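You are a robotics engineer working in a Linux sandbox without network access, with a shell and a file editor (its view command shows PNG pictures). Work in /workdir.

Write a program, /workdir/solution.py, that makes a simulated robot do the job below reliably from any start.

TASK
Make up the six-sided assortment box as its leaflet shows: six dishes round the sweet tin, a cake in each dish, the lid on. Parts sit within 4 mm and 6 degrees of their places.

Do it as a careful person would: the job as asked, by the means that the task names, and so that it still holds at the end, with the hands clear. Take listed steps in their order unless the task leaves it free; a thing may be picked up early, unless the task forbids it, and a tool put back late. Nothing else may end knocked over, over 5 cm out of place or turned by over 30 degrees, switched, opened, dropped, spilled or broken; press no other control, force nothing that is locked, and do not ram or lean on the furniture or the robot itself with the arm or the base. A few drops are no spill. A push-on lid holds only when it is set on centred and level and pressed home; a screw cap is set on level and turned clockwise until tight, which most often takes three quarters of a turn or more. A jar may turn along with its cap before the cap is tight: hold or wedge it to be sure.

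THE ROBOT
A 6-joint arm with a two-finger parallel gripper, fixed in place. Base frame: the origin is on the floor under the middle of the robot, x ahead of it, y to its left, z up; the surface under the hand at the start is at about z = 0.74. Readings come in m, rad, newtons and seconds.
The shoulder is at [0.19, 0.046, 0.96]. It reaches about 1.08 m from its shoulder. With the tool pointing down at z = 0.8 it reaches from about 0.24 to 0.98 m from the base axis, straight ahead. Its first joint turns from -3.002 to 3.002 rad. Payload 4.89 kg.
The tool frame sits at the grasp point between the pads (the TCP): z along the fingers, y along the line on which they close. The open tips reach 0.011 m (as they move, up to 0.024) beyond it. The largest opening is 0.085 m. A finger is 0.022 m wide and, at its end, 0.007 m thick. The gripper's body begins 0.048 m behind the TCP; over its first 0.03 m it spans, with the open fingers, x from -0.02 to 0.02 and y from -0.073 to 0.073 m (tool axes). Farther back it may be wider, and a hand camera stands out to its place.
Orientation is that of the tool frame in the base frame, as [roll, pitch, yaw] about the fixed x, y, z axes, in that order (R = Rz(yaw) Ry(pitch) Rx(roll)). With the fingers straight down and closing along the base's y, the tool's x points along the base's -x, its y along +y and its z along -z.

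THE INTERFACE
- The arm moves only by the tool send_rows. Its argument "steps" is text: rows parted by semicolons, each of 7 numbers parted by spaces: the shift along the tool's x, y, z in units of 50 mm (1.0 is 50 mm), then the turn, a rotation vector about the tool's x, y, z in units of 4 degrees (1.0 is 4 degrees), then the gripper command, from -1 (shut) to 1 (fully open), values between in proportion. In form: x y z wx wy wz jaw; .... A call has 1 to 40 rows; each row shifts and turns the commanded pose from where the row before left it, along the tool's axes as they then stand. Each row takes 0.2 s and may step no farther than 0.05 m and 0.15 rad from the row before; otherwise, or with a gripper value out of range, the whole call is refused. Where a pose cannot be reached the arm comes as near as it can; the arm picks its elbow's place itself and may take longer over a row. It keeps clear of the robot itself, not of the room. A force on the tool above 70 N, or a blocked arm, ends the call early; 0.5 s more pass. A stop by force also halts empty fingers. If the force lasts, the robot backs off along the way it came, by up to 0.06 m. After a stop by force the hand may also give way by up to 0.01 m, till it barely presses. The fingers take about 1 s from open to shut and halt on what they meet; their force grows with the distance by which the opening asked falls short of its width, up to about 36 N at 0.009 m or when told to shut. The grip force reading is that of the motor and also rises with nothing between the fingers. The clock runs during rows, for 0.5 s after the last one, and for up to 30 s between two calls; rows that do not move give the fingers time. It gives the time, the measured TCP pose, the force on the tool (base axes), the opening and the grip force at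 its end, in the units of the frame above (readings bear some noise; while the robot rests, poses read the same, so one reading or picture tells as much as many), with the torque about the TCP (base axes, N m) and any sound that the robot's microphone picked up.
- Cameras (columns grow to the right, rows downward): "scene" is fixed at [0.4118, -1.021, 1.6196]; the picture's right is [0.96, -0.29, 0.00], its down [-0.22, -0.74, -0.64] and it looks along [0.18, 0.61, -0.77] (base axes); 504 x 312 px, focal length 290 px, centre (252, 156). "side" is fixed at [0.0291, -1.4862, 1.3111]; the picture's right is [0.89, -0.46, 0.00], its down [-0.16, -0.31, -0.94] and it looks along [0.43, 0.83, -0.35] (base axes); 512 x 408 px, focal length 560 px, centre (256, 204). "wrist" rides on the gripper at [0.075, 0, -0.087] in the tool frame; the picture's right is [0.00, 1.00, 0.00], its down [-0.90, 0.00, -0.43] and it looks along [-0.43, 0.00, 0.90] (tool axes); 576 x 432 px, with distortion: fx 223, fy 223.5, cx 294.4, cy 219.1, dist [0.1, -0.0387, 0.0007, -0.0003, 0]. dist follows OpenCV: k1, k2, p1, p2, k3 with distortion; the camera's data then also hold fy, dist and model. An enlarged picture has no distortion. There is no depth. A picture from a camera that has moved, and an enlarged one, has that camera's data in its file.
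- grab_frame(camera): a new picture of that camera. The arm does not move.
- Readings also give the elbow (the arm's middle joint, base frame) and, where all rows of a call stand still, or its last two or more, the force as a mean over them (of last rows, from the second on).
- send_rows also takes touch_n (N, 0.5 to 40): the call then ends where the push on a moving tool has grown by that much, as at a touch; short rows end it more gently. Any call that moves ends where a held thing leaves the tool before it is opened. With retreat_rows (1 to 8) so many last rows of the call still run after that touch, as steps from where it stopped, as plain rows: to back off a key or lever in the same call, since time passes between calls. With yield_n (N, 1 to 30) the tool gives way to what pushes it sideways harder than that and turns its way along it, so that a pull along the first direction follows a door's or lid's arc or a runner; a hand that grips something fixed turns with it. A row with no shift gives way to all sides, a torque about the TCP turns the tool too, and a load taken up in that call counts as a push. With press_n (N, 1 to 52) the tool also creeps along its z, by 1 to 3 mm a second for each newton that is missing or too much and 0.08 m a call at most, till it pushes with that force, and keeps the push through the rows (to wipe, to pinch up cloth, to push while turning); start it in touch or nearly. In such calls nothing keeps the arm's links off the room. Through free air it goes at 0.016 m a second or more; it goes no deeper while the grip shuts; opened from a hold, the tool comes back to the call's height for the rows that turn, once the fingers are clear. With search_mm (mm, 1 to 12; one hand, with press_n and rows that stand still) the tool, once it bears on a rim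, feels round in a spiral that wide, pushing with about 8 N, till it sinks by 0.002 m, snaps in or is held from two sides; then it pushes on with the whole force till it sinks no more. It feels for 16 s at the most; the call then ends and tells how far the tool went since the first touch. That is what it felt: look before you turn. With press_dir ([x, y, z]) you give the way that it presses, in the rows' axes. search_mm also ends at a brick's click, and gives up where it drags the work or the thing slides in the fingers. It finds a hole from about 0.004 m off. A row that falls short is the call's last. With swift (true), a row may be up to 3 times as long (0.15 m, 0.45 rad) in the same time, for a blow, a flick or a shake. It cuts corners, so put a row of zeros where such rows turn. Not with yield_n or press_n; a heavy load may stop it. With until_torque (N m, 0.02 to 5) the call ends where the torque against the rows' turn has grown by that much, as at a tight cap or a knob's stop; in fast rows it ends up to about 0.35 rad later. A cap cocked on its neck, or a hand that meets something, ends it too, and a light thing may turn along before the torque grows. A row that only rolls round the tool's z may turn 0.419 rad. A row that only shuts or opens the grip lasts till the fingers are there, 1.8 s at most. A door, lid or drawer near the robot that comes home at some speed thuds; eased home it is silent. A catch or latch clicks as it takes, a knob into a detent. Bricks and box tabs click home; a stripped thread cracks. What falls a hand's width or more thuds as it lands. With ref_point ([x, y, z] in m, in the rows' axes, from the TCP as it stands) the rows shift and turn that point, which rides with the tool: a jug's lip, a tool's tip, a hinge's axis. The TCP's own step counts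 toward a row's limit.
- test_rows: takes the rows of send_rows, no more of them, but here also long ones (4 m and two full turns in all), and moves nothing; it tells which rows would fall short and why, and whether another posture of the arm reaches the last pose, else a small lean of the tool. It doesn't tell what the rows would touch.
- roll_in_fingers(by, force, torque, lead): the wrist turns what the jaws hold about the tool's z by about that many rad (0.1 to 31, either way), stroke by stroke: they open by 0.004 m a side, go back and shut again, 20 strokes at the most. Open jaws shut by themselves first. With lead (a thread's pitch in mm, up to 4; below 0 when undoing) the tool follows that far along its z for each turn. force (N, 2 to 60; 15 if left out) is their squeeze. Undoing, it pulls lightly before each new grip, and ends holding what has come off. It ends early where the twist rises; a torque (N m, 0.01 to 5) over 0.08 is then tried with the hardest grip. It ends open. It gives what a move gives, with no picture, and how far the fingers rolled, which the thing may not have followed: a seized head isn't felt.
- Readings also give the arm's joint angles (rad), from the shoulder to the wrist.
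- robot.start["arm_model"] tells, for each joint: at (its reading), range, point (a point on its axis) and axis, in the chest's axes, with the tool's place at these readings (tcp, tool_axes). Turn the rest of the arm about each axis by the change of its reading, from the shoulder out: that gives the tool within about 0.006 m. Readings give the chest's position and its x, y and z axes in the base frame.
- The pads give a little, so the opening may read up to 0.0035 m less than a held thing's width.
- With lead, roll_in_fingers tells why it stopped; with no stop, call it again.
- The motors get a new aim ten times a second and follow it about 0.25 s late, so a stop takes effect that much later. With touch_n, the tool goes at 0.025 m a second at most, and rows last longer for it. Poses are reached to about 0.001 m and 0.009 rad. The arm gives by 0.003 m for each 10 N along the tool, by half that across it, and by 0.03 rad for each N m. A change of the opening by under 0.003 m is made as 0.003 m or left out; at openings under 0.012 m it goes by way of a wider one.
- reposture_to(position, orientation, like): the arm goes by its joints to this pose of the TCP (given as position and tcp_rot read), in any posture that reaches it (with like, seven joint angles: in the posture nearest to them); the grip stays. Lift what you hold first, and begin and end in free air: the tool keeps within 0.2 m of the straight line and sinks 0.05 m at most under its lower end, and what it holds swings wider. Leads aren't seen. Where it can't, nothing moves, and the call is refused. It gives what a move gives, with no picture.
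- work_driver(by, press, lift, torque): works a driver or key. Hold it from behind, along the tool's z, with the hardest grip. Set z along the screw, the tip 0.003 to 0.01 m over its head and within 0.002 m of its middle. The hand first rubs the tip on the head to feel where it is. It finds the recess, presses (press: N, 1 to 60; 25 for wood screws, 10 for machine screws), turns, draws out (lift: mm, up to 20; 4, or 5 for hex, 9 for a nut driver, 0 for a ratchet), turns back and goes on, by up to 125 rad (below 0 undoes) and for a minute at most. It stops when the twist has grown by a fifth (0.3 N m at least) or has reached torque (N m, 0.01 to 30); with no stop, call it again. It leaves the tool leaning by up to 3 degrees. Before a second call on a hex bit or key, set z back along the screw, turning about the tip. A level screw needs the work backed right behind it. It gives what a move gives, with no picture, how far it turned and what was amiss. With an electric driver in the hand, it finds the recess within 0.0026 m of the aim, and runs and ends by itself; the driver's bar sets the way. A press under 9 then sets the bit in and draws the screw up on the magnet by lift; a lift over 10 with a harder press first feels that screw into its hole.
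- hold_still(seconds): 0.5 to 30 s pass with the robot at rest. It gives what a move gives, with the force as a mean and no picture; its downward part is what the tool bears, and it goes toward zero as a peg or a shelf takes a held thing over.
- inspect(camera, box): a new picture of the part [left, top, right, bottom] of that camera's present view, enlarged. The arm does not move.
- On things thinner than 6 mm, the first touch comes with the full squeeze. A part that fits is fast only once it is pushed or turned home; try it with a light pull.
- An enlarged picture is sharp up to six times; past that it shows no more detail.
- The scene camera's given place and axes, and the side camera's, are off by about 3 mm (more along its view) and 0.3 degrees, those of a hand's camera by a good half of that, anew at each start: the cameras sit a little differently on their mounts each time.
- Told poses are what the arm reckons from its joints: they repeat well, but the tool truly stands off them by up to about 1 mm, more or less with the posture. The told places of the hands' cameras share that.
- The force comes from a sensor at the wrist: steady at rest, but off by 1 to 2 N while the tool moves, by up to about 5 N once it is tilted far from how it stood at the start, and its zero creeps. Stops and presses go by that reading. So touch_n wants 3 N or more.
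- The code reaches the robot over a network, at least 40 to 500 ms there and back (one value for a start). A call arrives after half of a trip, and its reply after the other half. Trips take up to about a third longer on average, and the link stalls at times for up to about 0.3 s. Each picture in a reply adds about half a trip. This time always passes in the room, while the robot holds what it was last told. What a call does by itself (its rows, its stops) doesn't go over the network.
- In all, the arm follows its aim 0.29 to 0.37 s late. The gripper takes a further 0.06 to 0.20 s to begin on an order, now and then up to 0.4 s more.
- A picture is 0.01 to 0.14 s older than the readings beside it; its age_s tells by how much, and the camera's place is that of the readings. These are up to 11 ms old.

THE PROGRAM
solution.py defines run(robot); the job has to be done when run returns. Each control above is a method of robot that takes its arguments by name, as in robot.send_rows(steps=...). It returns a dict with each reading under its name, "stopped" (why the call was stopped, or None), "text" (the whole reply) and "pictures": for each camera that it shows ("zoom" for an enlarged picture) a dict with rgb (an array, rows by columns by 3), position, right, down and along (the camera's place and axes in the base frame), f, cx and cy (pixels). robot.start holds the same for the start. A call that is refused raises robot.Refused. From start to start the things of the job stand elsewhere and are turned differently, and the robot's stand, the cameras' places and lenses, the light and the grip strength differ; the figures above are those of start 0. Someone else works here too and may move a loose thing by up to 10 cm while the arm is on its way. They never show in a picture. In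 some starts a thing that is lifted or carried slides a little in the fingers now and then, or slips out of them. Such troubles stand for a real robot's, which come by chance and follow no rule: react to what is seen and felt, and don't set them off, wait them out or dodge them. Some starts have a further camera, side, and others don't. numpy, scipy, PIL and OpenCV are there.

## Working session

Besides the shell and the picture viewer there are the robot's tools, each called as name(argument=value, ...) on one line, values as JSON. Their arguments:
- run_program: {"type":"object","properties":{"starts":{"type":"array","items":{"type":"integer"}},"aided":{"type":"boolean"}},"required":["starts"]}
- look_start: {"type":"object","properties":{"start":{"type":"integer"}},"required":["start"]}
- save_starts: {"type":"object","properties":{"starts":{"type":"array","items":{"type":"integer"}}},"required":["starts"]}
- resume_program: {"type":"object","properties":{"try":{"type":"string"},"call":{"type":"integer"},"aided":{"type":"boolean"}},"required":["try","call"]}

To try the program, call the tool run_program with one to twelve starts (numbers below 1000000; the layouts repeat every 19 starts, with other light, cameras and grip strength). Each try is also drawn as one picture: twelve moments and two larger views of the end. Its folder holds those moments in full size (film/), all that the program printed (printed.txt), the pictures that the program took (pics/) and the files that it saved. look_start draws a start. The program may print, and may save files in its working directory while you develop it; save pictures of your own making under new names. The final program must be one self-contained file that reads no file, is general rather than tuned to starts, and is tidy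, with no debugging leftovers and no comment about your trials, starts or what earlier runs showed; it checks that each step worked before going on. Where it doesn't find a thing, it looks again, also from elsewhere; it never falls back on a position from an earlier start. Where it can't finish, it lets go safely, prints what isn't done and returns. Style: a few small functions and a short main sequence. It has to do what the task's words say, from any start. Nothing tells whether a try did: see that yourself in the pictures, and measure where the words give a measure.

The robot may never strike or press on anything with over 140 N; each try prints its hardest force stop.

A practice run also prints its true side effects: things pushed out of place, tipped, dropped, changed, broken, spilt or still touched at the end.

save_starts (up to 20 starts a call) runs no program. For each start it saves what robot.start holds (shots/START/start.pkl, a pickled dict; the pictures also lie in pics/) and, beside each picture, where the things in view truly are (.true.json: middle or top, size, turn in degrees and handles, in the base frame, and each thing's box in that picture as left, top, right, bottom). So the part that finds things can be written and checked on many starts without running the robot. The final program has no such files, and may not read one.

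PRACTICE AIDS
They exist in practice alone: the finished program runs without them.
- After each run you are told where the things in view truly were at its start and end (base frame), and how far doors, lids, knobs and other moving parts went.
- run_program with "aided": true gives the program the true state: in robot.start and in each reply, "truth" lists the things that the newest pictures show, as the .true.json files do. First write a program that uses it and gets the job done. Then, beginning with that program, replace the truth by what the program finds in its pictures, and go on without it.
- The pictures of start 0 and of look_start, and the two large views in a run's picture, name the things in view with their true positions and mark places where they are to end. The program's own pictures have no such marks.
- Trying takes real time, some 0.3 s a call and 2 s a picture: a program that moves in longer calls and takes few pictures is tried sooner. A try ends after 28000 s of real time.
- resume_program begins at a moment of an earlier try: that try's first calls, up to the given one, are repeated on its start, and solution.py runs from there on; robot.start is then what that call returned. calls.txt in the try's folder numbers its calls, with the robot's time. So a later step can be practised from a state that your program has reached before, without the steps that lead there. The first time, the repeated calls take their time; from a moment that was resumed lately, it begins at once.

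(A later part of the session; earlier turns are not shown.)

```bash
cd /workdir && cat build.sh && wc -l src/*.py dev/debug.py && cat src/a_shapes.py src/b_vision.py
```

```text
#!/bin/bash
cd /workdir; cat src/[a-z]_*.py > solution.py
[ "$1" = final ] || cat dev/debug.py >> solution.py
python -m pyflakes solution.py 2>/dev/null | head; python -c "import ast;ast.parse(open('solution.py').read())"; wc -l solution.py
  147 src/a_shapes.py
  336 src/b_vision.py
  197 src/c_arm.py
  218 src/d_bench.py
  263 src/e_steps.py
   92 dev/debug.py
 1253 total
"""Makes up the six-sided assortment box: dishes, tin, cakes and lid, in the leaflet's order.

Everything is found with the wrist camera: roughly by colour and outline in top-down maps, then
exactly by fitting each part's edges. Lengths are in metres, angles in radians, base frame.
"""
import contextlib
import copy
import itertools
import math
from collections import namedtuple

import cv2
import numpy as np
from scipy.ndimage import gaussian_filter1d
from scipy.optimize import least_squares
from scipy.spatial.transform import Rotation

TABLE = 0.74
UP = np.array([0.0, 0.0, 1.0])
SIXTH = math.pi / 3


class Trouble(Exception):
    """A step did not work out; the text says how."""


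# ---------------------------------------------------------------- geometry

def turn(vector):
    return Rotation.from_rotvec(vector).as_matrix()


def wrap(angle, period=2 * math.pi):
    return (angle + period / 2) % period - period / 2


def bearing(angle):
    return np.stack([np.cos(angle), np.sin(angle), np.zeros_like(angle)], -1)


def apart(a, b):
    return math.hypot(a[0] - b[0], a[1] - b[1])


def regular(sides, apothem):
    """Corners of a regular polygon that has a side facing +x."""
    return bearing((np.arange(sides) - 0.5) * 2 * math.pi / sides) * apothem / math.cos(math.pi / sides)


def side_normals(corners):
    sides = np.roll(corners, -1, 0) - corners
    return np.cross(sides, UP) / np.linalg.norm(sides, axis=1)[:, None]


def outside(corners, points):
    """How far the points lie outside a convex polygon, seen from above (below 0: inside)."""
    normals = side_normals(corners)
    return (points @ normals.T - (normals * corners).sum(1)).max(-1)


# ---------------------------------------------------------------- the parts

# Short pieces of edge. Each has several possible places (point), one for every step of the part's
# profile; the one that lies farthest out for the camera is the one that shows.
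Edges = namedtuple('Edges', 'point outward stretch')
Shape = namedtuple('Shape', 'outline size round face top period edges channel tones')


def edge_pieces(corners, profile, length, inner=False):
    """Pieces along a polygon; profile lists (inset, height)."""
    pieces = []
    for a, b, normal in zip(corners, np.roll(corners, -1, 0), side_normals(corners)):
        side = np.linalg.norm(b - a)
        used = side - 0.016 if side > 0.02 else side
        count = max(1, round(used / length))
        for offset in (np.arange(count) + 0.5 - count / 2) * used / count:
            middle = (a + b) / 2 + (b - a) / side * offset
            pieces.append(([middle - normal * inset + UP * z for inset, z in profile],
                           -normal if inner else normal, (b - a) / side * used / count))
    return pieces


def make_shape(outline, face, top, period, pieces, channel, tones):
    edges = Edges(*(np.array(column) for column in zip(*pieces)))
    size = np.linalg.norm(outline, axis=1).max()
    return Shape(outline, size, len(outline) > 6, face, top, period, edges, np.float32(channel), tones)


def round_shape(radius, face, top, profile, channel, tones, period=0.0):
    outline = regular(24, radius)
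    return make_shape(outline, face, top, period, edge_pieces(outline, profile, 1), channel, tones)


WEDGE = np.array([[0.0382, -0.0616, 0], [0.0382, 0.0616, 0], [-0.0382, 0.0175, 0], [-0.0382, -0.0175, 0]])
WALL = 0.003
FLOOR = 0.005                           # of the base
FLARE = 0.122                           # a dish's walls lean outward by this angle
CAKES = ('lotus', 'mung', 'taro')       # anticlockwise, from the side that faces the leaflet
SHAPES = {
    'base': make_shape(regular(6, 0.118), 0.018, 0.025, SIXTH,
                       edge_pieces(regular(6, 0.118), [(0, 0), (0, 0.012), (0.006, 0.021), (0.0075, 0.025)], 0.01),
                       (1, -1, 0), {'red': 1}),
    'dish': make_shape(WEDGE, 0.019, 0.019, 2 * math.pi,
                       edge_pieces(WEDGE, [(0, 0.019)], 0.006) + edge_pieces(WEDGE, [(WALL, 0.019)], 0.006, True),
                       (0.3, 0.4, 0.3), {'pale': 1, 'carton': 1, 'grey': 1}),
    'lid': make_shape(regular(6, 0.1157), 0.050, 0.050, SIXTH,
                      edge_pieces(regular(6, 0.1157), [(0, 0.050)], 0.015), (5, -4, 0), {}),
    'knob': round_shape(0.013, 0.074, 0.076, [(0.0025, 0.052), (0, 0.062), (0, 0.074)], (0, 1, -1), {'gold': 1}),
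    'tin': round_shape(0.029, 0.044, 0.044, [(0.001, 0.001), (0, 0.034), (0.0005, 0.043)], (1, 0, -0.6),
                       {'gold': 1, 'veiled gold': 1, 'lotus': 0.5, 'pale': 0.5, 'carton': 0.6, 'grey': 0.4}),
    **{kind: round_shape(0.021, 0.029, 0.030, [(0.001, 0), (0, 0.010), (0, 0.028)],
                         (0, -1, 1) if kind == 'taro' else (0, 1, -1), {kind: 1}, SIXTH) for kind in CAKES},
}


class Thing(namedtuple('Thing', 'kind p R')):
    """A part with the place of the middle of its foot and its axes."""

    @classmethod
    def upright(cls, kind, p, yaw=0.0):
        return cls(kind, np.array(p, float), turn(UP * yaw))

    shape = property(lambda self: SHAPES[self.kind])
    yaw = property(lambda self: math.atan2(self.R[1, 0] - self.R[0, 1], self.R[0, 0] + self.R[1, 1]))
    tilt = property(lambda self: math.acos(min(1.0, self.R[2, 2])))
    outline = property(lambda self: self.place(self.shape.outline) * [1, 1, 0])
    top = property(lambda self: self.body()[:, 2].max())

    def place(self, points):
        return self.p + np.asarray(points) @ self.R.T

    def body(self, margin=0.0):
        """Corners of a prism round the part."""
        outline = self.shape.outline * (1 + margin / np.linalg.norm(self.shape.outline, axis=1, keepdims=True))
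        return self.place(np.concatenate([outline - UP * margin, outline + UP * (self.shape.top + margin)]))

    def nudged(self, change):
        """The part shifted and turned in its own axes."""
        return Thing(self.kind, self.place(change[:3]), self.R @ turn(change[3:6]))

    def seen_from(self, frame):
        """The part in the axes of a frame: anything that has a place p and axes R."""
        return Thing(self.kind, frame.R.T @ (self.p - frame.p), frame.R.T @ self.R)

    def carried(self, frame):
        """The reverse of seen_from."""
        return Thing(self.kind, frame.p + frame.R @ self.p, frame.R @ self.R)


# ---------------------------------------------------------------- pictures

# Colours as (log red/green, log blue/green), counted from the table's own colour.
TONES = {'table': (0.0, 0.0), 'pale': (0.24, 0.02), 'grey': (0.19, 0.17), 'carton': (0.34, -0.16),
         'red': (1.1, 0.08), 'lotus': (0.53, -0.56), 'mung': (0.06, -0.38), 'taro': (0.42, 0.42),
         'gold': (0.38, -0.92), 'veiled gold': (0.34, -0.42)}


def chroma(rgb):
    light = np.log(cv2.GaussianBlur(rgb.astype(np.float32), (0, 0), 0.8) + 12)
    return light[..., [0, 2]] - light[..., [1]]


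def table_tone(pictures):
    """The colour of the green table top in this light."""
    tones = np.concatenate([chroma(picture['rgb']).reshape(-1, 2) for picture in pictures])
    return np.median(tones[(tones[:, 0] < -0.1) & (abs(tones[:, 1] + 0.15) < 0.17)], 0)


class View:
    """An undistorted picture. mount is the camera's offset and turn from its told place."""

    def __init__(self, picture, tone, mount):
        self.rgb = picture['rgb'].astype(np.float32)
        self.told = np.array(picture['position'])
        self.told_axes = Rotation.from_matrix(np.array([picture[k] for k in ('right', 'down', 'along')]).T).as_matrix()
        self.f, self.middle = picture['f'], np.array([picture['cx'], picture['cy']]) - 0.5
        self.remount(mount)
        offsets = (chroma(picture['rgb']) - tone)[..., None, :] - np.float32(list(TONES.values()))
        self.tone = (offsets ** 2).sum(-1).argmin(-1)
        self.clear = self.clear_of_hand()

    def remount(self, mount):
        self.eye, self.axes = self.told + self.told_axes @ mount[:3], self.told_axes @ turn(mount[3:])

    def clear_of_hand(self):
        """1 where neither the black gripper nor a blank margin fills the picture."""
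        rows = (np.arange(len(self.rgb))[:, None] - self.middle[1]) / self.f
        dark = (cv2.blur(self.rgb, (3, 3)).max(2) < 52) & (rows > 0.06)
        dark = cv2.morphologyEx(dark.astype(np.uint8), cv2.MORPH_OPEN, np.ones((5, 5), np.uint8))
        dark = cv2.dilate(dark, np.ones((2 * round(0.012 * self.f) + 1,) * 2, np.uint8))
        return np.float32((dark == 0) & self.rgb.any(2))

    def pixels(self, points):
        local = (points - self.eye) @ self.axes
        return self.middle + self.f * local[..., :2] / np.maximum(local[..., 2:], 1e-3)

    def hide(self, points):
        """Takes a convex body that is in the way out of the view."""
        corners = cv2.convexHull(np.int32(self.pixels(points).clip(-9999, 9999)))
        cv2.fillConvexPoly(self.clear, corners, 0)

    def without_rims(self, dishes):
        view = copy.copy(self)
        view.clear = self.clear.copy()
        for dish in dishes:
            corners = np.int32(self.pixels(dish.place(0.975 * WEDGE + UP * dish.shape.face)).clip(-9999, 9999))
            cv2.polylines(view.clear, [corners], True, 0, math.ceil(0.006 * self.f / np.linalg.norm(self.eye - dish.p)))
        return view

    def mask(self, tones):
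        return np.float32([tones.get(name, 0) for name in TONES])[self.tone]


def sample(image, pixels):
    flat = np.float32(np.clip(pixels, -9, 9999)).reshape(len(pixels), -1, 2)
    return cv2.remap(image, flat, None, cv2.INTER_LINEAR).reshape(pixels.shape[:-1])


def level_grid(middle, span, cell, z):
    """Points of a square map at the height z; rows run along y, columns along x."""
    steps = np.arange(-round(span / cell), round(span / cell) + 1) * cell
    x, y = np.meshgrid(middle[0] + steps, middle[1] + steps)
    return np.stack([x, y, np.full_like(x, z)], -1)


def tone_maps(views, tones, grid):
    """For each view: where the grid shows one of the tones, and where it shows at all."""
    pixels = [view.pixels(grid) for view in views]
    seen = np.array([sample(view.clear, at) > 0.9 for view, at in zip(views, pixels)], np.float32)
    return np.array([sample(view.mask(tones), at) for view, at in zip(views, pixels)]) * seen, seen


def best_matches(kind, grid, score, least, spacing=0.9):
    """The places and turns on a map where the part scores best. score makes a map of scores from a
    patch that tells how far each cell lies outside the part."""
    shape = SHAPES[kind]
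    patch = level_grid((0, 0), 1.25 * shape.size + 0.008, grid[0, 1, 0] - grid[0, 0, 0], 0)
    yaws = np.arange(0, shape.period, math.radians(5)) if not shape.round else [0.0]
    best, best_yaw = np.full(grid.shape[:2], -1.0), np.zeros(grid.shape[:2])
    for yaw in yaws:
        scores = score(outside(shape.outline @ turn(UP * yaw).T, patch))
        best_yaw[scores > best], best = yaw, np.maximum(best, scores)
    found = []
    while best.max() > least and len(found) < 12:
        at = np.unravel_index(best.argmax(), best.shape)
        found.append(Thing.upright(kind, grid[at] - UP * shape.face, best_yaw[at]))
        best[np.linalg.norm(grid - grid[at], axis=-1) < spacing * shape.size] = -1
    return found


def spot(views, kind, middle, span, cell, hidden=(), foot=TABLE, least=0.55, tones=None):
    """Rough places of the parts of one kind, best first. The polygons in hidden count as unseen."""
    shape = SHAPES[kind]
    grid = level_grid(middle, span, cell, foot + shape.face)
    hits, seen = tone_maps(views, tones or shape.tones, grid)
    share, seen = hits.sum(0) / np.maximum(seen.sum(0), 1), seen.max(0)
    for polygon in hidden:
        seen[outside(polygon, grid) < 0.002] = 0
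    ring = shape.size * (0.6 if shape.round else 0.22)

    def mean_in(region):
        kernel = np.float32(region) / region.sum()
        total, cover = (cv2.filter2D(m, -1, kernel, borderType=cv2.BORDER_CONSTANT) for m in (share * seen, seen))
        return total / np.maximum(cover, 0.4)

    return best_matches(kind, grid, lambda depth: mean_in(depth < 0) - mean_in((depth > 0) & (depth < ring)), least)


def spot_rims(view, middle, span, foot):
    """Rough places of dishes by their bright rims, whatever they lie on."""
    cell = 0.0015
    grid = level_grid(middle, span, cell, foot + SHAPES['dish'].face)
    light = sample(cv2.blur(view.rgb.mean(2), (3, 3)), view.pixels(grid))
    ridges = cv2.morphologyEx(light, cv2.MORPH_TOPHAT, np.ones((5, 5))) > 0.05 * light
    ridges &= sample(view.mask(SHAPES['dish'].tones) * view.clear, view.pixels(grid)) > 0.5
    near = np.exp(-(cv2.distanceTransform(np.uint8(~ridges), cv2.DIST_L2, 3) * cell / 0.004) ** 2)

    def score(depth):
        rim = np.float32(abs(depth + WALL / 2) < cell / 2)
        return cv2.filter2D(near, -1, rim / rim.sum(), borderType=cv2.BORDER_CONSTANT)

    return best_matches('dish', grid, score, 0.35, 0.25)


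def opened(mask, size):
    disc = cv2.getStructuringElement(cv2.MORPH_ELLIPSE, (size, size))
    return cv2.morphologyEx(np.uint8(mask), cv2.MORPH_OPEN, disc) > 0


def grown(mask, size):
    return cv2.dilate(np.uint8(mask), cv2.getStructuringElement(cv2.MORPH_ELLIPSE, (size, size))) > 0


def hull(points):
    corners = cv2.approxPolyDP(cv2.convexHull(np.float32(points[:, :2])), 0.003, True)[:, 0]
    return np.c_[corners, np.zeros(len(corners))]


class TableMap:
    """Where the table is bare, and the outlines and tops of the cartons and the leaflet on it."""
    CELL = 0.005

    def __init__(self, views, base):
        self.grid = level_grid((0.4, 0), 1.1, self.CELL, TABLE + 0.004)
        table, seen = tone_maps(views, {'table': 1}, self.grid)
        self.bare = table.max(0) > 0.5
        labels = cv2.connectedComponents(np.uint8(opened(table.sum(0) > 0.7 * seen.sum(0), 7)))[1]
        self.outline = hull(self.grid[labels == np.bincount(labels[labels > 0]).argmax()])
        edge = outside(self.outline, self.grid)
        covered = ~self.bare & (seen.max(0) > 0) & (edge < 0.06) & (outside(base.outline, self.grid) > 0.02)
        wide = grown(opened(covered, 17), 7) & covered
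        self.tall = []
        for tone, height in (('carton', 0.095), ('pale', 0.27)):
            share = tone_maps(views, {tone: 1}, self.grid)[0].sum(0) / np.maximum(seen.sum(0), 1)
            core = opened(wide & (cv2.blur(share, (7, 7)) > 0.4), 7) & (edge < 0)
            count, labels = cv2.connectedComponents(np.uint8(grown(core, 21) & wide))
            self.tall += [(hull(self.grid[labels == label]), TABLE + height) for label in range(1, count)
                          if core[labels == label].sum() * self.CELL ** 2 > 0.01]

    def open_at(self, p):
        return outside(self.outline, p) < 0 and all(outside(polygon, p) > 0 for polygon, _ in self.tall)


# ---------------------------------------------------------------- edge fitting

Trace = namedtuple('Trace', 'point pixel across scale shown')


def trace(view, thing, reach):
    """Looks across each piece of the part's edges, this far to both sides, for the edge in the picture."""
    edges = thing.shape.edges
    rays = edges.point - thing.R.T @ (view.eye - thing.p)
    slant = (rays * edges.outward[:, None]).sum(-1) / np.maximum(-rays[..., 2], 1e-3)
    point = edges.point[np.arange(len(rays)), slant.argmax(1)]
    at = view.pixels(thing.place(point))
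    along = view.pixels(thing.place(point + edges.stretch / 2)) - view.pixels(thing.place(point - edges.stretch / 2))
    out = (view.pixels(thing.place(point + edges.outward * 1e-3)) - at) * 1e3
    across = along[:, ::-1] * [1, -1] / np.linalg.norm(along, axis=1)[:, None]
    across *= np.sign((across * out).sum(1))[:, None]
    scale = (across * out).sum(1)                                   # pixels to a metre
    limit = np.maximum(reach * scale, 1.5)[:, None]
    steps = np.arange(-4 * round(limit.max().clip(2, 60) + 2), 4 * round(limit.max().clip(2, 60) + 2) + 1) / 4
    pixels = (at[:, None, None] + across[:, None, None] * steps[:, None, None]
              + along[:, None, None] * np.linspace(-0.45, 0.45, 11)[:, None])
    near = abs(steps) <= limit
    shown = ((sample(view.clear, pixels).min(2) > 0.9) | (abs(steps) > limit + 2)).all(1)
    fall = -4 * gaussian_filter1d(sample(view.rgb @ thing.shape.channel, pixels).mean(2), 3.5, axis=1, order=1)
    peaks = near & (fall >= np.roll(fall, 1, 1)) & (fall > np.roll(fall, -1, 1)) & (fall > 2.5)
    best = (peaks * np.sqrt(abs(fall)) * (1 - 0.3 * (steps / limit) ** 2)).argmax(1)
    good = shown & peaks.any(1)
    return Trace(point[good], (at + across * steps[best][:, None])[good], across[good], scale[good], shown.sum())


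def misfit(view, thing, found):
    """Distances in millimetres from the traced edges to the part's."""
    return 1e3 * ((view.pixels(thing.place(found.point)) - found.pixel) * found.across).sum(1) / found.scale


def agreement(view, thing, least=0.3):
    """The share of the part's visible edges that the picture shows where they should be. At least
    so much of them counts as visible."""
    reach = 0.0015 if thing.shape.round else 0.001
    found = trace(view, thing, reach)
    fitting = (abs(misfit(view, thing, found)) < 750 * reach).sum()
    return fitting / max(found.shown, least * len(thing.shape.edges.point))


def fit(view, guess, spread, reaches=(0.004, 0.002, 0.001), pivot=None):
    """Moves the part onto its edges in the picture. spread says, in mm and mrad, how far the guess may
    be off along and about its own axes, or the pivot's. Returns the part and its agreement."""
    def moved(change):
        if pivot is None:
            return guess.nudged(1e-3 * change * spread)
        return guess.seen_from(pivot).carried(pivot.nudged(1e-3 * change * spread))

    change = np.zeros(6)
    for reach in reaches:
        found = trace(view, moved(change), reach)
        for _ in range(6):
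            errors = misfit(view, moved(change), found)
            slopes = np.array([misfit(view, moved(change + step), found) - errors for step in np.eye(6) / 100]).T * 100
            weighted = slopes.T * 2 / (1 + (errors / (250 * reach)) ** 2)
            change -= np.linalg.solve(weighted @ slopes + np.eye(6), weighted @ errors + change)
    return moved(change), agreement(view, moved(change))


def fit_mount(views, base):
    """How the camera sits on the hand, from views of the base with the hand turned several ways.
    Returns that, the base, and the typical misfit in millimetres."""
    spread = np.array([2, 2, 4, 3, 3, 3, 20, 20, 0, 0, 0, 100]) * 1e-3

    def settle(change):
        for view in views:
            view.remount((change * spread)[:6])
        return base.nudged((change * spread)[6:])

    def errors(change):
        thing = settle(change)
        return np.concatenate([misfit(view, thing, found) for view, found in zip(views, traces)] + [0.3 * change])

    change = np.zeros(12)
    for reach in (0.009, 0.004, 0.002, 0.001):
        thing = settle(change)
        traces = [trace(view, thing, reach) for view in views]
        change = least_squares(errors, change, loss='soft_l1', f_scale=200 * reach).x
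    thing = settle(change)
    worst = max(np.median(abs(misfit(view, thing, found))) if len(found.point) > max(8, found.shown / 2) else 9
                for view, found in zip(views, traces))
    return (change * spread)[:6], thing, worst


def read_pattern(view, cake):
    """The cake turned so that one of the six dots on its top points along x, and tilted so that
    the pattern's middle is where the picture shows it. None if no pattern shows."""
    cell, span = 0.00025, 0.024
    light = sample(view.rgb.mean(2), view.pixels(cake.place(level_grid((0, 0), span, cell, 0.029))))
    grooves = np.sqrt(np.maximum(0, cv2.GaussianBlur(light, (0, 0), 3) - cv2.GaussianBlur(light, (0, 0), 1.2)))
    yaws = np.radians(np.arange(60))
    ring = bearing(np.arange(16) * math.pi / 8)
    dots = (0.012 * bearing(yaws[:, None] + np.arange(6) * SIXTH))[:, :, None] + 0.0034 * ring
    lines = np.concatenate([dots.reshape(60, -1, 3), np.tile(0.006 * ring, (60, 2, 1))], 1)
    middles = level_grid((0, 0), 0.005, 0.0005, 0).reshape(-1, 1, 1, 3)
    score = sample(grooves, ((middles + lines)[..., :2] + span) / cell).mean(2)
    middle, yaw = np.unravel_index(score.argmax(), score.shape)
    if score.max() < 1.2 * score[:, abs(wrap(yaws - yaws[yaw], SIXTH)) > 0.25].max():
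        return None
    offset = middles[middle].ravel()
    R = turn(np.cross(UP, offset) / 0.010 * (np.linalg.norm(offset) > 0.0012))
    return Thing(cake.kind, cake.place(0.019 * (UP - R @ UP)), cake.R @ R @ turn(UP * yaws[yaw]))


def lid_yaw(view, knob):
    """The turn at which the clear lid's faint edges show best round its knob."""
    yaws = np.radians(np.arange(0, 60, 2))
    fitting = []
    for yaw in yaws:
        found = trace(view, Thing.upright('lid', knob.p, yaw), 0.0015)
        fitting.append(len(found.point) / max(found.shown, 12))
    return yaws[np.argmax(fitting)]


ON_TABLE = np.array([3, 3, 0, 0, 0, 60])        # how unsure a guess is: x, y, z and the three turns


def settle(view, guess, ground):
    """The part as it lies near the guess, on the ground or raised by something. None if it is not there."""
    def grounded(thing):
        ray = thing.place(UP * thing.shape.face) - view.eye
        face = view.eye + ray * (ground + thing.shape.face - view.eye[2]) / ray[2]
        return fit(view, Thing.upright(thing.kind, [*face[:2], ground], thing.yaw), ON_TABLE)

    if guess.kind == 'dish':
        raised, better = fit(view, guess, (5, 5, 15, 200, 200, 100), (0.008, 0.005, 0.003, 0.002, 0.001))
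    else:
        raised, better = fit(view, guess, (4, 4, 8, 0, 0, 0), (0.006, 0.003, 0.002, 0.001))
    thing, share = max(grounded(guess), grounded(raised), key=lambda entry: entry[1])
    if raised.top > ground + guess.shape.top and (guess.kind in CAKES or better > share + 0.1):
        thing, share = raised, better
    if share < (0.45 if guess.kind in CAKES else 0.6):
        return None
    if guess.kind == 'knob':
        lid = Thing.upright('lid', thing.p, lid_yaw(view, thing))
        return fit(view, lid, (0.15, 0.15, 0, 0, 0, 30), (0.002, 0.001))[0]
    return read_pattern(view, thing) if guess.kind in CAKES else thing


def distinct(view, things, known):
    """The parts that are not among the known ones, each once. A dish must show a rim of its own."""
    found = []
    for thing in sorted(things, key=lambda thing: thing.tilt - agreement(view, thing)):
        if thing.kind == 'dish':
            new = agreement(view, thing, 0.9) > 0.8 and agreement(view.without_rims(known + found), thing) > 0.55
        else:
            new = all(apart(thing.p, other.p) > 0.015 or abs(thing.top - other.top) > 0.02 for other in known + found)
        if new:
            found.append(thing)
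    return found


def share_of(view, thing, tones):
    """How much of the middle of a part's top shows in these tones."""
    points = np.linspace(0.1, 0.8, 8)[:, None, None] * thing.shape.outline + UP * thing.shape.face
    return sample(view.mask(tones), view.pixels(thing.place(points))).mean()
```

```bash
cd /workdir && cat src/c_arm.py src/d_bench.py
```

```text
# ---------------------------------------------------------------- the arm

SHOULDER = np.array([0.06, 0.0, 0.96])          # on the first joint's axis
CAMERA = np.array([0.075, 0.0, -0.087])         # in the tool frame
WIDE = 0.085
TURNS = np.arange(24) * math.pi / 12


class Pose(namedtuple('Pose', 'p heading lean roll', defaults=(0.0, 0.0))):
    """The TCP's place. The fingers point down, leaning toward the heading, and close across it,
    along a line that rises by roll."""

    @classmethod
    def of(cls, p, R):
        return cls(p, math.atan2(-R[0, 1], R[1, 1]), math.atan2(-R[2, 0], -R[2, 2]), math.asin(R[2, 1])).unwound()

    @property
    def R(self):
        (ch, sh), (cl, sl), (cr, sr) = ((math.cos(angle), math.sin(angle)) for angle in self[1:])
        level = np.array([[ch, -sh * cr, sh * sr], [sh, ch * cr, -ch * sr], [0, sr, cr]])
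        return level @ [[-cl, 0, sl], [0, 1, 0], [-sl, 0, -cl]]

    def shifted(self, by):
        return self._replace(p=self.p + by)

    def posture(self):
        """The span of upper arm and forearm, and the angle of the last joint."""
        _, y, z = self.R.T
        wrist = self.p - 0.242 * z - SHOULDER
        first = math.atan2(wrist[1], wrist[0]) - math.asin(min(1.0, 0.134 / math.hypot(*wrist[:2])))
        side = np.array([-math.sin(first), math.cos(first), 0])
        flat = side - z * (z @ side)
        flat /= np.linalg.norm(flat)
        ahead = np.cross(z, flat)
        last = math.atan2(y @ ahead, y @ flat)
        last += 2 * math.pi * round((first - self.heading - last) / (2 * math.pi))
        return np.linalg.norm(wrist - 0.1 * ahead - 0.134 * side), last

    def unwound(self):
        """The same pose, with the heading counted so that the last joint is within half a turn."""
        return self._replace(heading=self.heading + 2 * math.pi * round(self.posture()[1] / (2 * math.pi)))

    def reachable(self, spare=0.0):
        span, last = self.posture()
        return 0.25 < span < 0.808 - spare and abs(last) < 2.98 - 15 * spare

    def within_reach(self, pull=0.0):
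        """The pose drawn toward the robot by pull, and as much further as the arm needs."""
        inward = -bearing(math.atan2(self.p[1], self.p[0] - SHOULDER[0]))
        pose = self.shifted(inward * pull)
        for _ in range(4):
            pose = pose.shifted(inward * max(0.0, pose.posture()[0] - 0.808))
        return pose


def between(start, goal, step, turning=0.125):
    """Poses from start (left out) to goal."""
    count = max(1, math.ceil(np.linalg.norm(goal.p - start.p) / step),
                math.ceil(math.dist(start[1:], goal[1:]) / turning))
    return [Pose(*(a + (b - a) * k / count for a, b in zip(start, goal))) for k in range(1, count + 1)]


def tip_reach(gap):
    """How far the fingertips lie beyond the TCP."""
    return math.sqrt(0.0571 ** 2 - (gap / 2 - 0.0049) ** 2) - 0.0325


def hand_spheres(gap):
    """The hand as balls (x, y, z, radius) in the tool frame."""
    tip, half = tip_reach(gap), gap / 2
    finger = [(x * 0.0075, half + 0.0035, tip - 0.0035, 0.0035) for x in (-1, 1)]
    finger += [(x * 0.0045, half + 0.0065, tip - back, 0.0065) for x in (-1, 1) for back in (0.011, 0.024)]
    finger += [(0, half + 0.012, tip - 0.045, 0.014), (0, 0.053, -0.045, 0.021), (0, 0.053, -0.075, 0.021)]
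    middle = [(0, 0, -0.07, 0.022), (0, 0, -0.125, 0.04), (0, 0, -0.18, 0.045), (0, 0, -0.24, 0.06),
              (0.083, 0, -0.094, 0.027), (0.05, 0, -0.1, 0.02), (-0.043, 0, -0.095, 0.025)]
    return np.concatenate([finger, np.array(finger) * [1, -1, 1, 1], middle])


def prism(outline, top):
    """An upright convex body without a bottom, as planes (normal, offset)."""
    normals = side_normals(outline)
    return np.vstack([np.c_[normals, (normals * outline).sum(1)], [*UP, top]])


def solids(thing):
    """The part as convex bodies: the walls of a hollow one, else all of it."""
    outline, top = thing.shape.outline, thing.shape.top
    bodies = [prism(outline, top)]
    if thing.kind in ('base', 'dish'):
        inward = side_normals(outline) * (0.009 if thing.kind == 'base' else WALL)
        bodies = [prism(np.array([a, b, b - step, a - step]), top)
                  for a, b, step in zip(outline, np.roll(outline, -1, 0), inward)]
    if thing.kind == 'lid':
        bodies.append(prism(SHAPES['knob'].outline, SHAPES['knob'].top))
    return [np.c_[body[:, :3] @ thing.R.T, body[:, 3] + body[:, :3] @ thing.R.T @ thing.p] for body in bodies]


class Obstacles:
    """The table, the tall things on it and some parts."""

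    def __init__(self, tall, things):
        bodies = [[[*UP, TABLE - 0.002]]] + [prism(*entry) for entry in tall] + sum(map(solids, things), [])
        self.planes, self.firsts = np.concatenate(bodies), np.cumsum([0] + [len(body) for body in bodies[:-1]])

    def clearance(self, pose, spheres):
        beyond = (pose.p + spheres[:, :3] @ pose.R.T) @ self.planes[:, :3].T - self.planes[:, 3]
        return (np.maximum.reduceat(beyond, self.firsts, axis=1) - spheres[:, 3:]).min()


def route(start, goal, spheres, obstacles, step):
    """Up, across and down: the lowest way that keeps clear, bent toward the robot if that helps."""
    margin = min(0.013, *(obstacles.clearance(pose.shifted(UP * 0.04), spheres) - 0.002 for pose in (start, goal)))
    low = max(start.p[2], goal.p[2])
    for z, pull in itertools.product(np.arange(low, max(low, 1.1) + 0.01, 0.01), (0.0, 0.06, 0.12)):
        first, last = (pose.shifted(UP * (z - pose.p[2])) for pose in (start, goal))
        across = [first] + between(first, last, step / (1 + 4 * pull))
        across = [pose.within_reach(pull * math.sin(math.pi * k / (len(across) - 1))) for k, pose in enumerate(across)]
        if all(obstacles.clearance(pose, spheres) >= margin for pose in across):
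            return across + [goal]
    raise Trouble('there is no free way for the hand')


class Arm:
    """Sends poses as rows and keeps track of the commanded pose."""

    def __init__(self, robot):
        self.robot, self.gap = robot, WIDE
        self.take(robot.start, anew=True)

    def take(self, reply, anew=False):
        self.now = reply
        self.p, self.R = np.array(reply['position'], float), Rotation.from_euler('xyz', reply['tcp_rot']).as_matrix()
        if anew:
            self.aim, self.pose = (self.p, self.R), Pose.of(self.p, self.R)

    def send(self, poses, **options):
        """Runs one row for each pose. Returns why the rows were stopped, if they were."""
        for first in range(0, len(poses), 40):
            rows = []
            for pose in poses[first:first + 40]:
                p, R = self.aim
                rows.append([*R.T @ (pose.p - p) / 0.05, *Rotation.from_matrix(R.T @ pose.R).as_rotvec(degrees=True) / 4,
                             2 * self.gap / WIDE - 1])
                self.aim, self.pose = (pose.p, pose.R), pose
            steps = '; '.join(' '.join(f'{value:.5f}' for value in row) for row in rows)
            reply = self.robot.send_rows(steps=steps, **options)
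            self.take(reply, anew=bool(reply['stopped']) or 'press_n' in options)
            if reply['stopped']:
                return reply['stopped']
        return None

    def follow(self, goals, step=0.047, **options):
        poses = [self.pose]
        for goal in goals:
            poses += between(poses[-1], goal, step)
        return self.send(poses[1:] + poses[-1:], **options)

    def move(self, goals, step=0.047):
        """A move through free air."""
        stopped = self.follow(goals, step)
        if stopped:
            raise Trouble(f'the move was stopped: {stopped}')
        self.take(self.now, anew=True)

    def grip(self, gap):
        """Opens or shuts the fingers, and returns when they have come to rest."""
        self.gap = gap
        self.send([self.pose])
        for _ in range(6):
            before = self.now['finger_gap']
            if not self.send([self.pose]) and abs(self.now['finger_gap'] - before) < 0.0008:
                return

    def holds_something(self):
        return self.now['finger_gap'] > 0.0012 and self.now['finger_force'] > 0.7

    def picture(self, points=None):
        """An undistorted wrist picture, enlarged to take in the points if there are any."""
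        box = [0, 0, 576, 432]
        if points is not None:
            lens = self.robot.start['pictures']['wrist']
            local = ((points - self.p) @ self.R - CAMERA) @ np.array([[0, 1, 0], [-0.903, 0, -0.43], [-0.43, 0, 0.903]]).T
            slopes = local[:, :2] / np.maximum(local[:, 2:], 0.01)
            square = (slopes ** 2).sum(1, keepdims=True).clip(0, 2)
            bulge = 1 + lens['dist'][0] * square + lens['dist'][1] * square ** 2
            pixels = [lens['cx'], lens['cy']] + lens['f'] * slopes * bulge
            box = [*pixels.min(0).clip(0, [556, 412]), *pixels.max(0).clip(20, [576, 432])]
        return self.robot.inspect(camera='wrist', box=[int(v) for v in box])['pictures']['zoom']

    def fingers(self):
        """The corners of each finger's end."""
        gap = self.now['finger_gap']
        corners = np.array(list(itertools.product((-0.012, 0.012), (gap / 2 - 0.001, gap / 2 + 0.012),
                                                  (tip_reach(gap) + 0.001, -0.04))))
        return [self.p + (corners * [1, side, 1]) @ self.R.T for side in (-1, 1)]


# ---------------------------------------------------------------- looking round

# Where the parts belong, in the base's axes and in the leaflet's order.
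PLACES = ([Thing.upright('dish', 0.070 * bearing(k * SIXTH) + FLOOR * UP, k * SIXTH) for k in range(6)]
          + [Thing.upright('tin', FLOOR * UP)]
          + [Thing.upright(CAKES[k % 3], 0.075 * bearing(k * SIXTH) + (FLOOR + WALL) * UP, k * SIXTH) for k in range(6)]
          + [Thing.upright('lid', 0.012 * UP)])


def disc(middle, radius, top=0.0):
    return np.concatenate([middle + regular(8, radius) + UP * z for z in (0, top)])


def azimuth(p):
    return math.atan2(p[1] - SHOULDER[1], p[0] - SHOULDER[0])


def matches(thing, other, shift=0.0025, turned=0.06):
    """Whether two parts lie alike."""
    yaw = abs(wrap(thing.yaw - other.yaw, thing.shape.period)) if thing.kind in ('dish', *CAKES) else 0
    return apart(thing.p, other.p) < shift and abs(thing.top - other.top) < 0.006 and yaw < turned


class Bench:
    """The arm, what is known about the things on the table, and the ways of finding out."""

    def __init__(self, robot):
        self.arm = Arm(robot)
        self.tone = table_tone([robot.start['pictures']['wrist']])
        self.mount = np.zeros(6)
        self.base = self.table = None
        self.loose = []         # parts that are not yet in their places
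        self.packed = {}        # parts in their places, by step, in the base's axes
        self.held = None        # the part in the fingers, in the tool's axes
        self.origin = None      # where that part was taken from
        self.misses = []        # where a part seemed to be and was not

    def in_box(self, kind=None):
        return [part.carried(self.base) for part in self.packed.values() if kind in (None, part.kind)]

    def of_kind(self, kind):
        return [thing for thing in self.loose if thing.kind == kind]

    def forget(self, thing):
        self.loose = [other for other in self.loose if other.kind != thing.kind or apart(other.p, thing.p) > 0.035]

    def note(self, thing):
        self.forget(thing)
        self.loose.append(thing)

    def missed(self, thing):
        return sum(miss.kind == thing.kind and apart(miss.p, thing.p) < 0.02 for miss in self.misses)

    def ground(self, kind, p):
        """The height at which a part stands there."""
        within = outside(self.base.outline, p) < 0
        return TABLE + within * next(place.p[2] for place in PLACES if place.kind == kind)

    def obstacles(self):
        return Obstacles(self.table.tall, [self.base, *self.loose, *self.in_box()])

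    def travel(self, goal):
        spheres = hand_spheres(self.arm.gap)
        if self.held:
            rim = self.held.place(self.held.shape.edges.point[::2, 0] * [1, 1, 0])
            spheres = np.concatenate([spheres, np.c_[rim, np.zeros(len(rim))]])
        step = 0.03 if self.held else 0.042
        self.arm.move(route(self.arm.pose, goal, spheres, self.obstacles(), step), step + 0.005)

    def view(self, points=None):
        view = View(self.arm.picture(points), self.tone, self.mount)
        for finger in self.arm.fingers():
            view.hide(finger)
        return view

    def look_over(self, middle, radius, height):
        """A view of a disc from as nearly straight above as the arm can reach."""
        obstacles, spheres, options = self.obstacles(), hand_spheres(WIDE), []
        for heading, lean in itertools.product(TURNS, (0, -0.15, -0.3, -0.45, 0.15)):
            eye = middle + UP * height - bearing(heading) * max(0, radius - (0.32 - lean) * height)
            wanted = Pose(eye - Pose(eye, heading, lean).R @ CAMERA, heading, lean).unwound()
            pose = wanted.within_reach()
            if abs(pose.posture()[1]) < 2.95 and obstacles.clearance(pose, spheres) > 0.015:
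                cost = 60 * apart(pose.p, wanted.p) + 3 * abs(lean) + 0.3 * abs(pose.heading - self.arm.pose.heading)
                options.append((cost, len(options), pose))
        if not options:
            raise Trouble('the camera cannot get over the place')
        self.arm.gap = WIDE
        self.travel(min(options)[-1])
        return self.view(disc(middle, radius, 0.03))

    def sweep(self, azimuths):
        """Wide views from high over the table."""
        arm, views = self.arm, []
        arm.gap = WIDE
        high = arm.pose.shifted(UP * (1.12 - arm.pose.p[2]))
        arm.move([pose.within_reach() for pose in between(arm.pose, high, 0.04)])
        for angle in sorted(azimuths, reverse=azimuth(arm.p) > np.mean(azimuths)):
            arm.move([Pose(SHOULDER + 0.68 * bearing(angle) + 0.16 * UP, angle + math.pi / 2, -0.15).unwound()])
            views.append(self.view())
        return views

    def find_base(self):
        """Finds the base, and learns from it how the camera sits on the hand."""
        scene = self.arm.robot.grab_frame(camera='scene')['pictures']['scene']
        seen = spot([View(scene, table_tone([scene]), np.zeros(6))], 'base', (0.5, 0), 0.7, 0.008, least=0.4)
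        for azimuths in [[azimuth(base.p)] for base in seen[:1]] + [np.arange(-1.5, 1.6, 0.3)]:
            for base in spot(self.sweep(azimuths), 'base', (0.4, 0), 0.8, 0.004):
                views = []
                for turned, z in ((1.9, 0.97), (0, 0.97), (-1.9, 0.97), (-1.9, 0.87), (0, 0.87)):
                    pose = Pose(np.array([*base.p[:2], z]), azimuth(base.p) + turned)
                    self.arm.move([pose.unwound().within_reach()])
                    views.append(self.view(disc(base.p, 0.155)))
                mount, base, error = fit_mount(views, base)
                if error < 0.6:
                    self.mount, self.base = mount, base
                    return
        raise Trouble('the base was not found')

    def refind_base(self):
        """Looks into the box from above, notes where its base stands and returns the view."""
        for radius, height in ((0.15, 0.30), (0.27, 0.42), (0.15, 0.30)):
            view = self.look_over(self.base.p, radius, height)
            base, share = fit(view, self.base, ON_TABLE)
            if share > 0.6 and radius < 0.2:
                self.base = base
                return view
            for base in spot([view], 'base', self.base.p, 0.3, 0.003, tones={**dict.fromkeys(TONES, 1), 'table': 0})[:1]:
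                self.base = Thing.upright('base', base.p, self.base.yaw + wrap(base.yaw - self.base.yaw, SIXTH))
        raise Trouble('the base is not where it was')

    def review(self, newest=None):
        """Checks the latest layer of parts in the box. What is not seen in its place counts as loose
        again, but for an older dish that something may be hiding."""
        view = self.refind_base()
        latest = PLACES[max(self.packed, default=0)].kind
        for step, part in list(self.packed.items()):
            if part.kind != latest and not {part.kind, latest} <= set(CAKES):
                continue
            part, place = part.carried(self.base), PLACES[step].carried(self.base)
            seen = settle(view, part._replace(kind='knob') if part.kind == 'lid' else part, place.p[2])
            if seen and matches(seen, place, *() if step == newest else (0.0032, 0.08)):
                self.packed[step] = seen.seen_from(self.base)
            elif seen or step == newest or part.kind != 'dish' or share_of(view, part, {'red': 1}) > 0.1:
                del self.packed[step]
                self.note(seen or part)
        return view

    def survey(self, shift=0.0):
        """Maps the table afresh and lists the loose parts."""
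        inside = self.review() if self.table else None
        views = self.sweep(azimuth(self.base.p) + shift + np.arange(-2.5, 3) * 0.28)
        self.table, lids, self.loose = TableMap(views, self.base), self.of_kind('lid'), []
        for kind in ('dish', 'tin', *CAKES, 'lid'):
            wanted = sum(place.kind == kind for step, place in enumerate(PLACES) if step not in self.packed)
            name, cell = {'lid': 'knob'}.get(kind, kind), 0.004 if kind == 'dish' else 0.003
            strays = self.locate(inside, kind, self.base.p, 0.15) if inside and wanted else []
            hidden = [thing.outline for thing in [self.base, *strays]]
            found = spot(views, name, self.table.outline.mean(0), 0.8, cell, hidden,
                         least={'knob': 0.15, 'tin': 0.25}.get(name, 0.5))
            found = [thing._replace(kind=kind) for thing in found
                     if outside(self.base.outline, thing.p) > 0 and self.table.open_at(thing.p)]
            self.loose += sorted(strays + found, key=self.missed)[:wanted]
        for lid in self.of_kind('lid'):
            if lids and apart(lid.p, lids[0].p) < 0.015 and (self.in_box('tin') or self.of_kind('tin')):
                self.note(lids[0])
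            else:
                self.examine(lid)

    def locate(self, view, kind, middle, span):
        """The loose parts of one kind that a view shows round a place, exactly as they lie."""
        name, packed, foot = {'lid': 'knob'}.get(kind, kind), self.in_box(kind), self.ground(kind, middle)
        guesses = spot([view], name, middle, span, 0.002 if kind == 'dish' else 0.001,
                       [part.outline for part in packed], foot, 0.35)[:3]
        if kind == 'dish':
            guesses += spot_rims(view.without_rims(packed), middle, span, foot + 0.01)[:6]
        things = [settle(view, guess, self.ground(kind, guess.p)) for guess in guesses]
        return distinct(view, [thing for thing in things if thing], packed)

    def examine(self, rough):
        """Looks at a loose part from above, more widely if it is not there. Returns it as it really
        lies, or None. Of parts that lie on each other it takes the upper one."""
        radius, height = {'lid': (0.15, 0.30), 'dish': (0.09, 0.23)}.get(rough.kind, (0.05, 0.22))
        middle, wider = rough.p, 0.0
        for _ in range(3):
            view = self.look_over(middle, radius + wider, height + wider)
            found = self.locate(view, rough.kind, middle, radius + wider + 0.02)
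            self.forget(rough)
            found.sort(key=lambda thing: 5 * (thing.top - self.ground(thing.kind, thing.p)) - apart(thing.p, middle))
            for thing in found:
                self.note(thing)
            if found and not wider and apart(found[-1].p, middle) < 0.03:
                if rough.kind == 'lid' and not self.in_box('tin'):
                    for tin in spot([view], 'tin', middle, 0.14, 0.002)[:1]:
                        self.note(tin)
                return found[-1]
            if wider and not found:
                break
            middle, wider = (found[-1].p, 0.0) if found else (middle, 0.11)
        self.misses.append(rough)
        return None

    def find(self, place):
        """The handiest loose part for a place, exactly as it lies."""
        def bother(thing):
            return (self.missed(thing), outside(self.base.outline, thing.p) > 0.04,
                    apart(thing.p, place.p) + 5 * max(0, apart(thing.p, SHOULDER) - 0.82))

        for shift in (None, 0.0, 0.14, -0.07):
            if shift is not None:
                self.survey(shift)
            known = self.of_kind(place.kind)
            thing = self.examine(min(known, key=bother)) if known else None
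            if thing:
                return thing
        raise Trouble(f'no {place.kind} was found')
```

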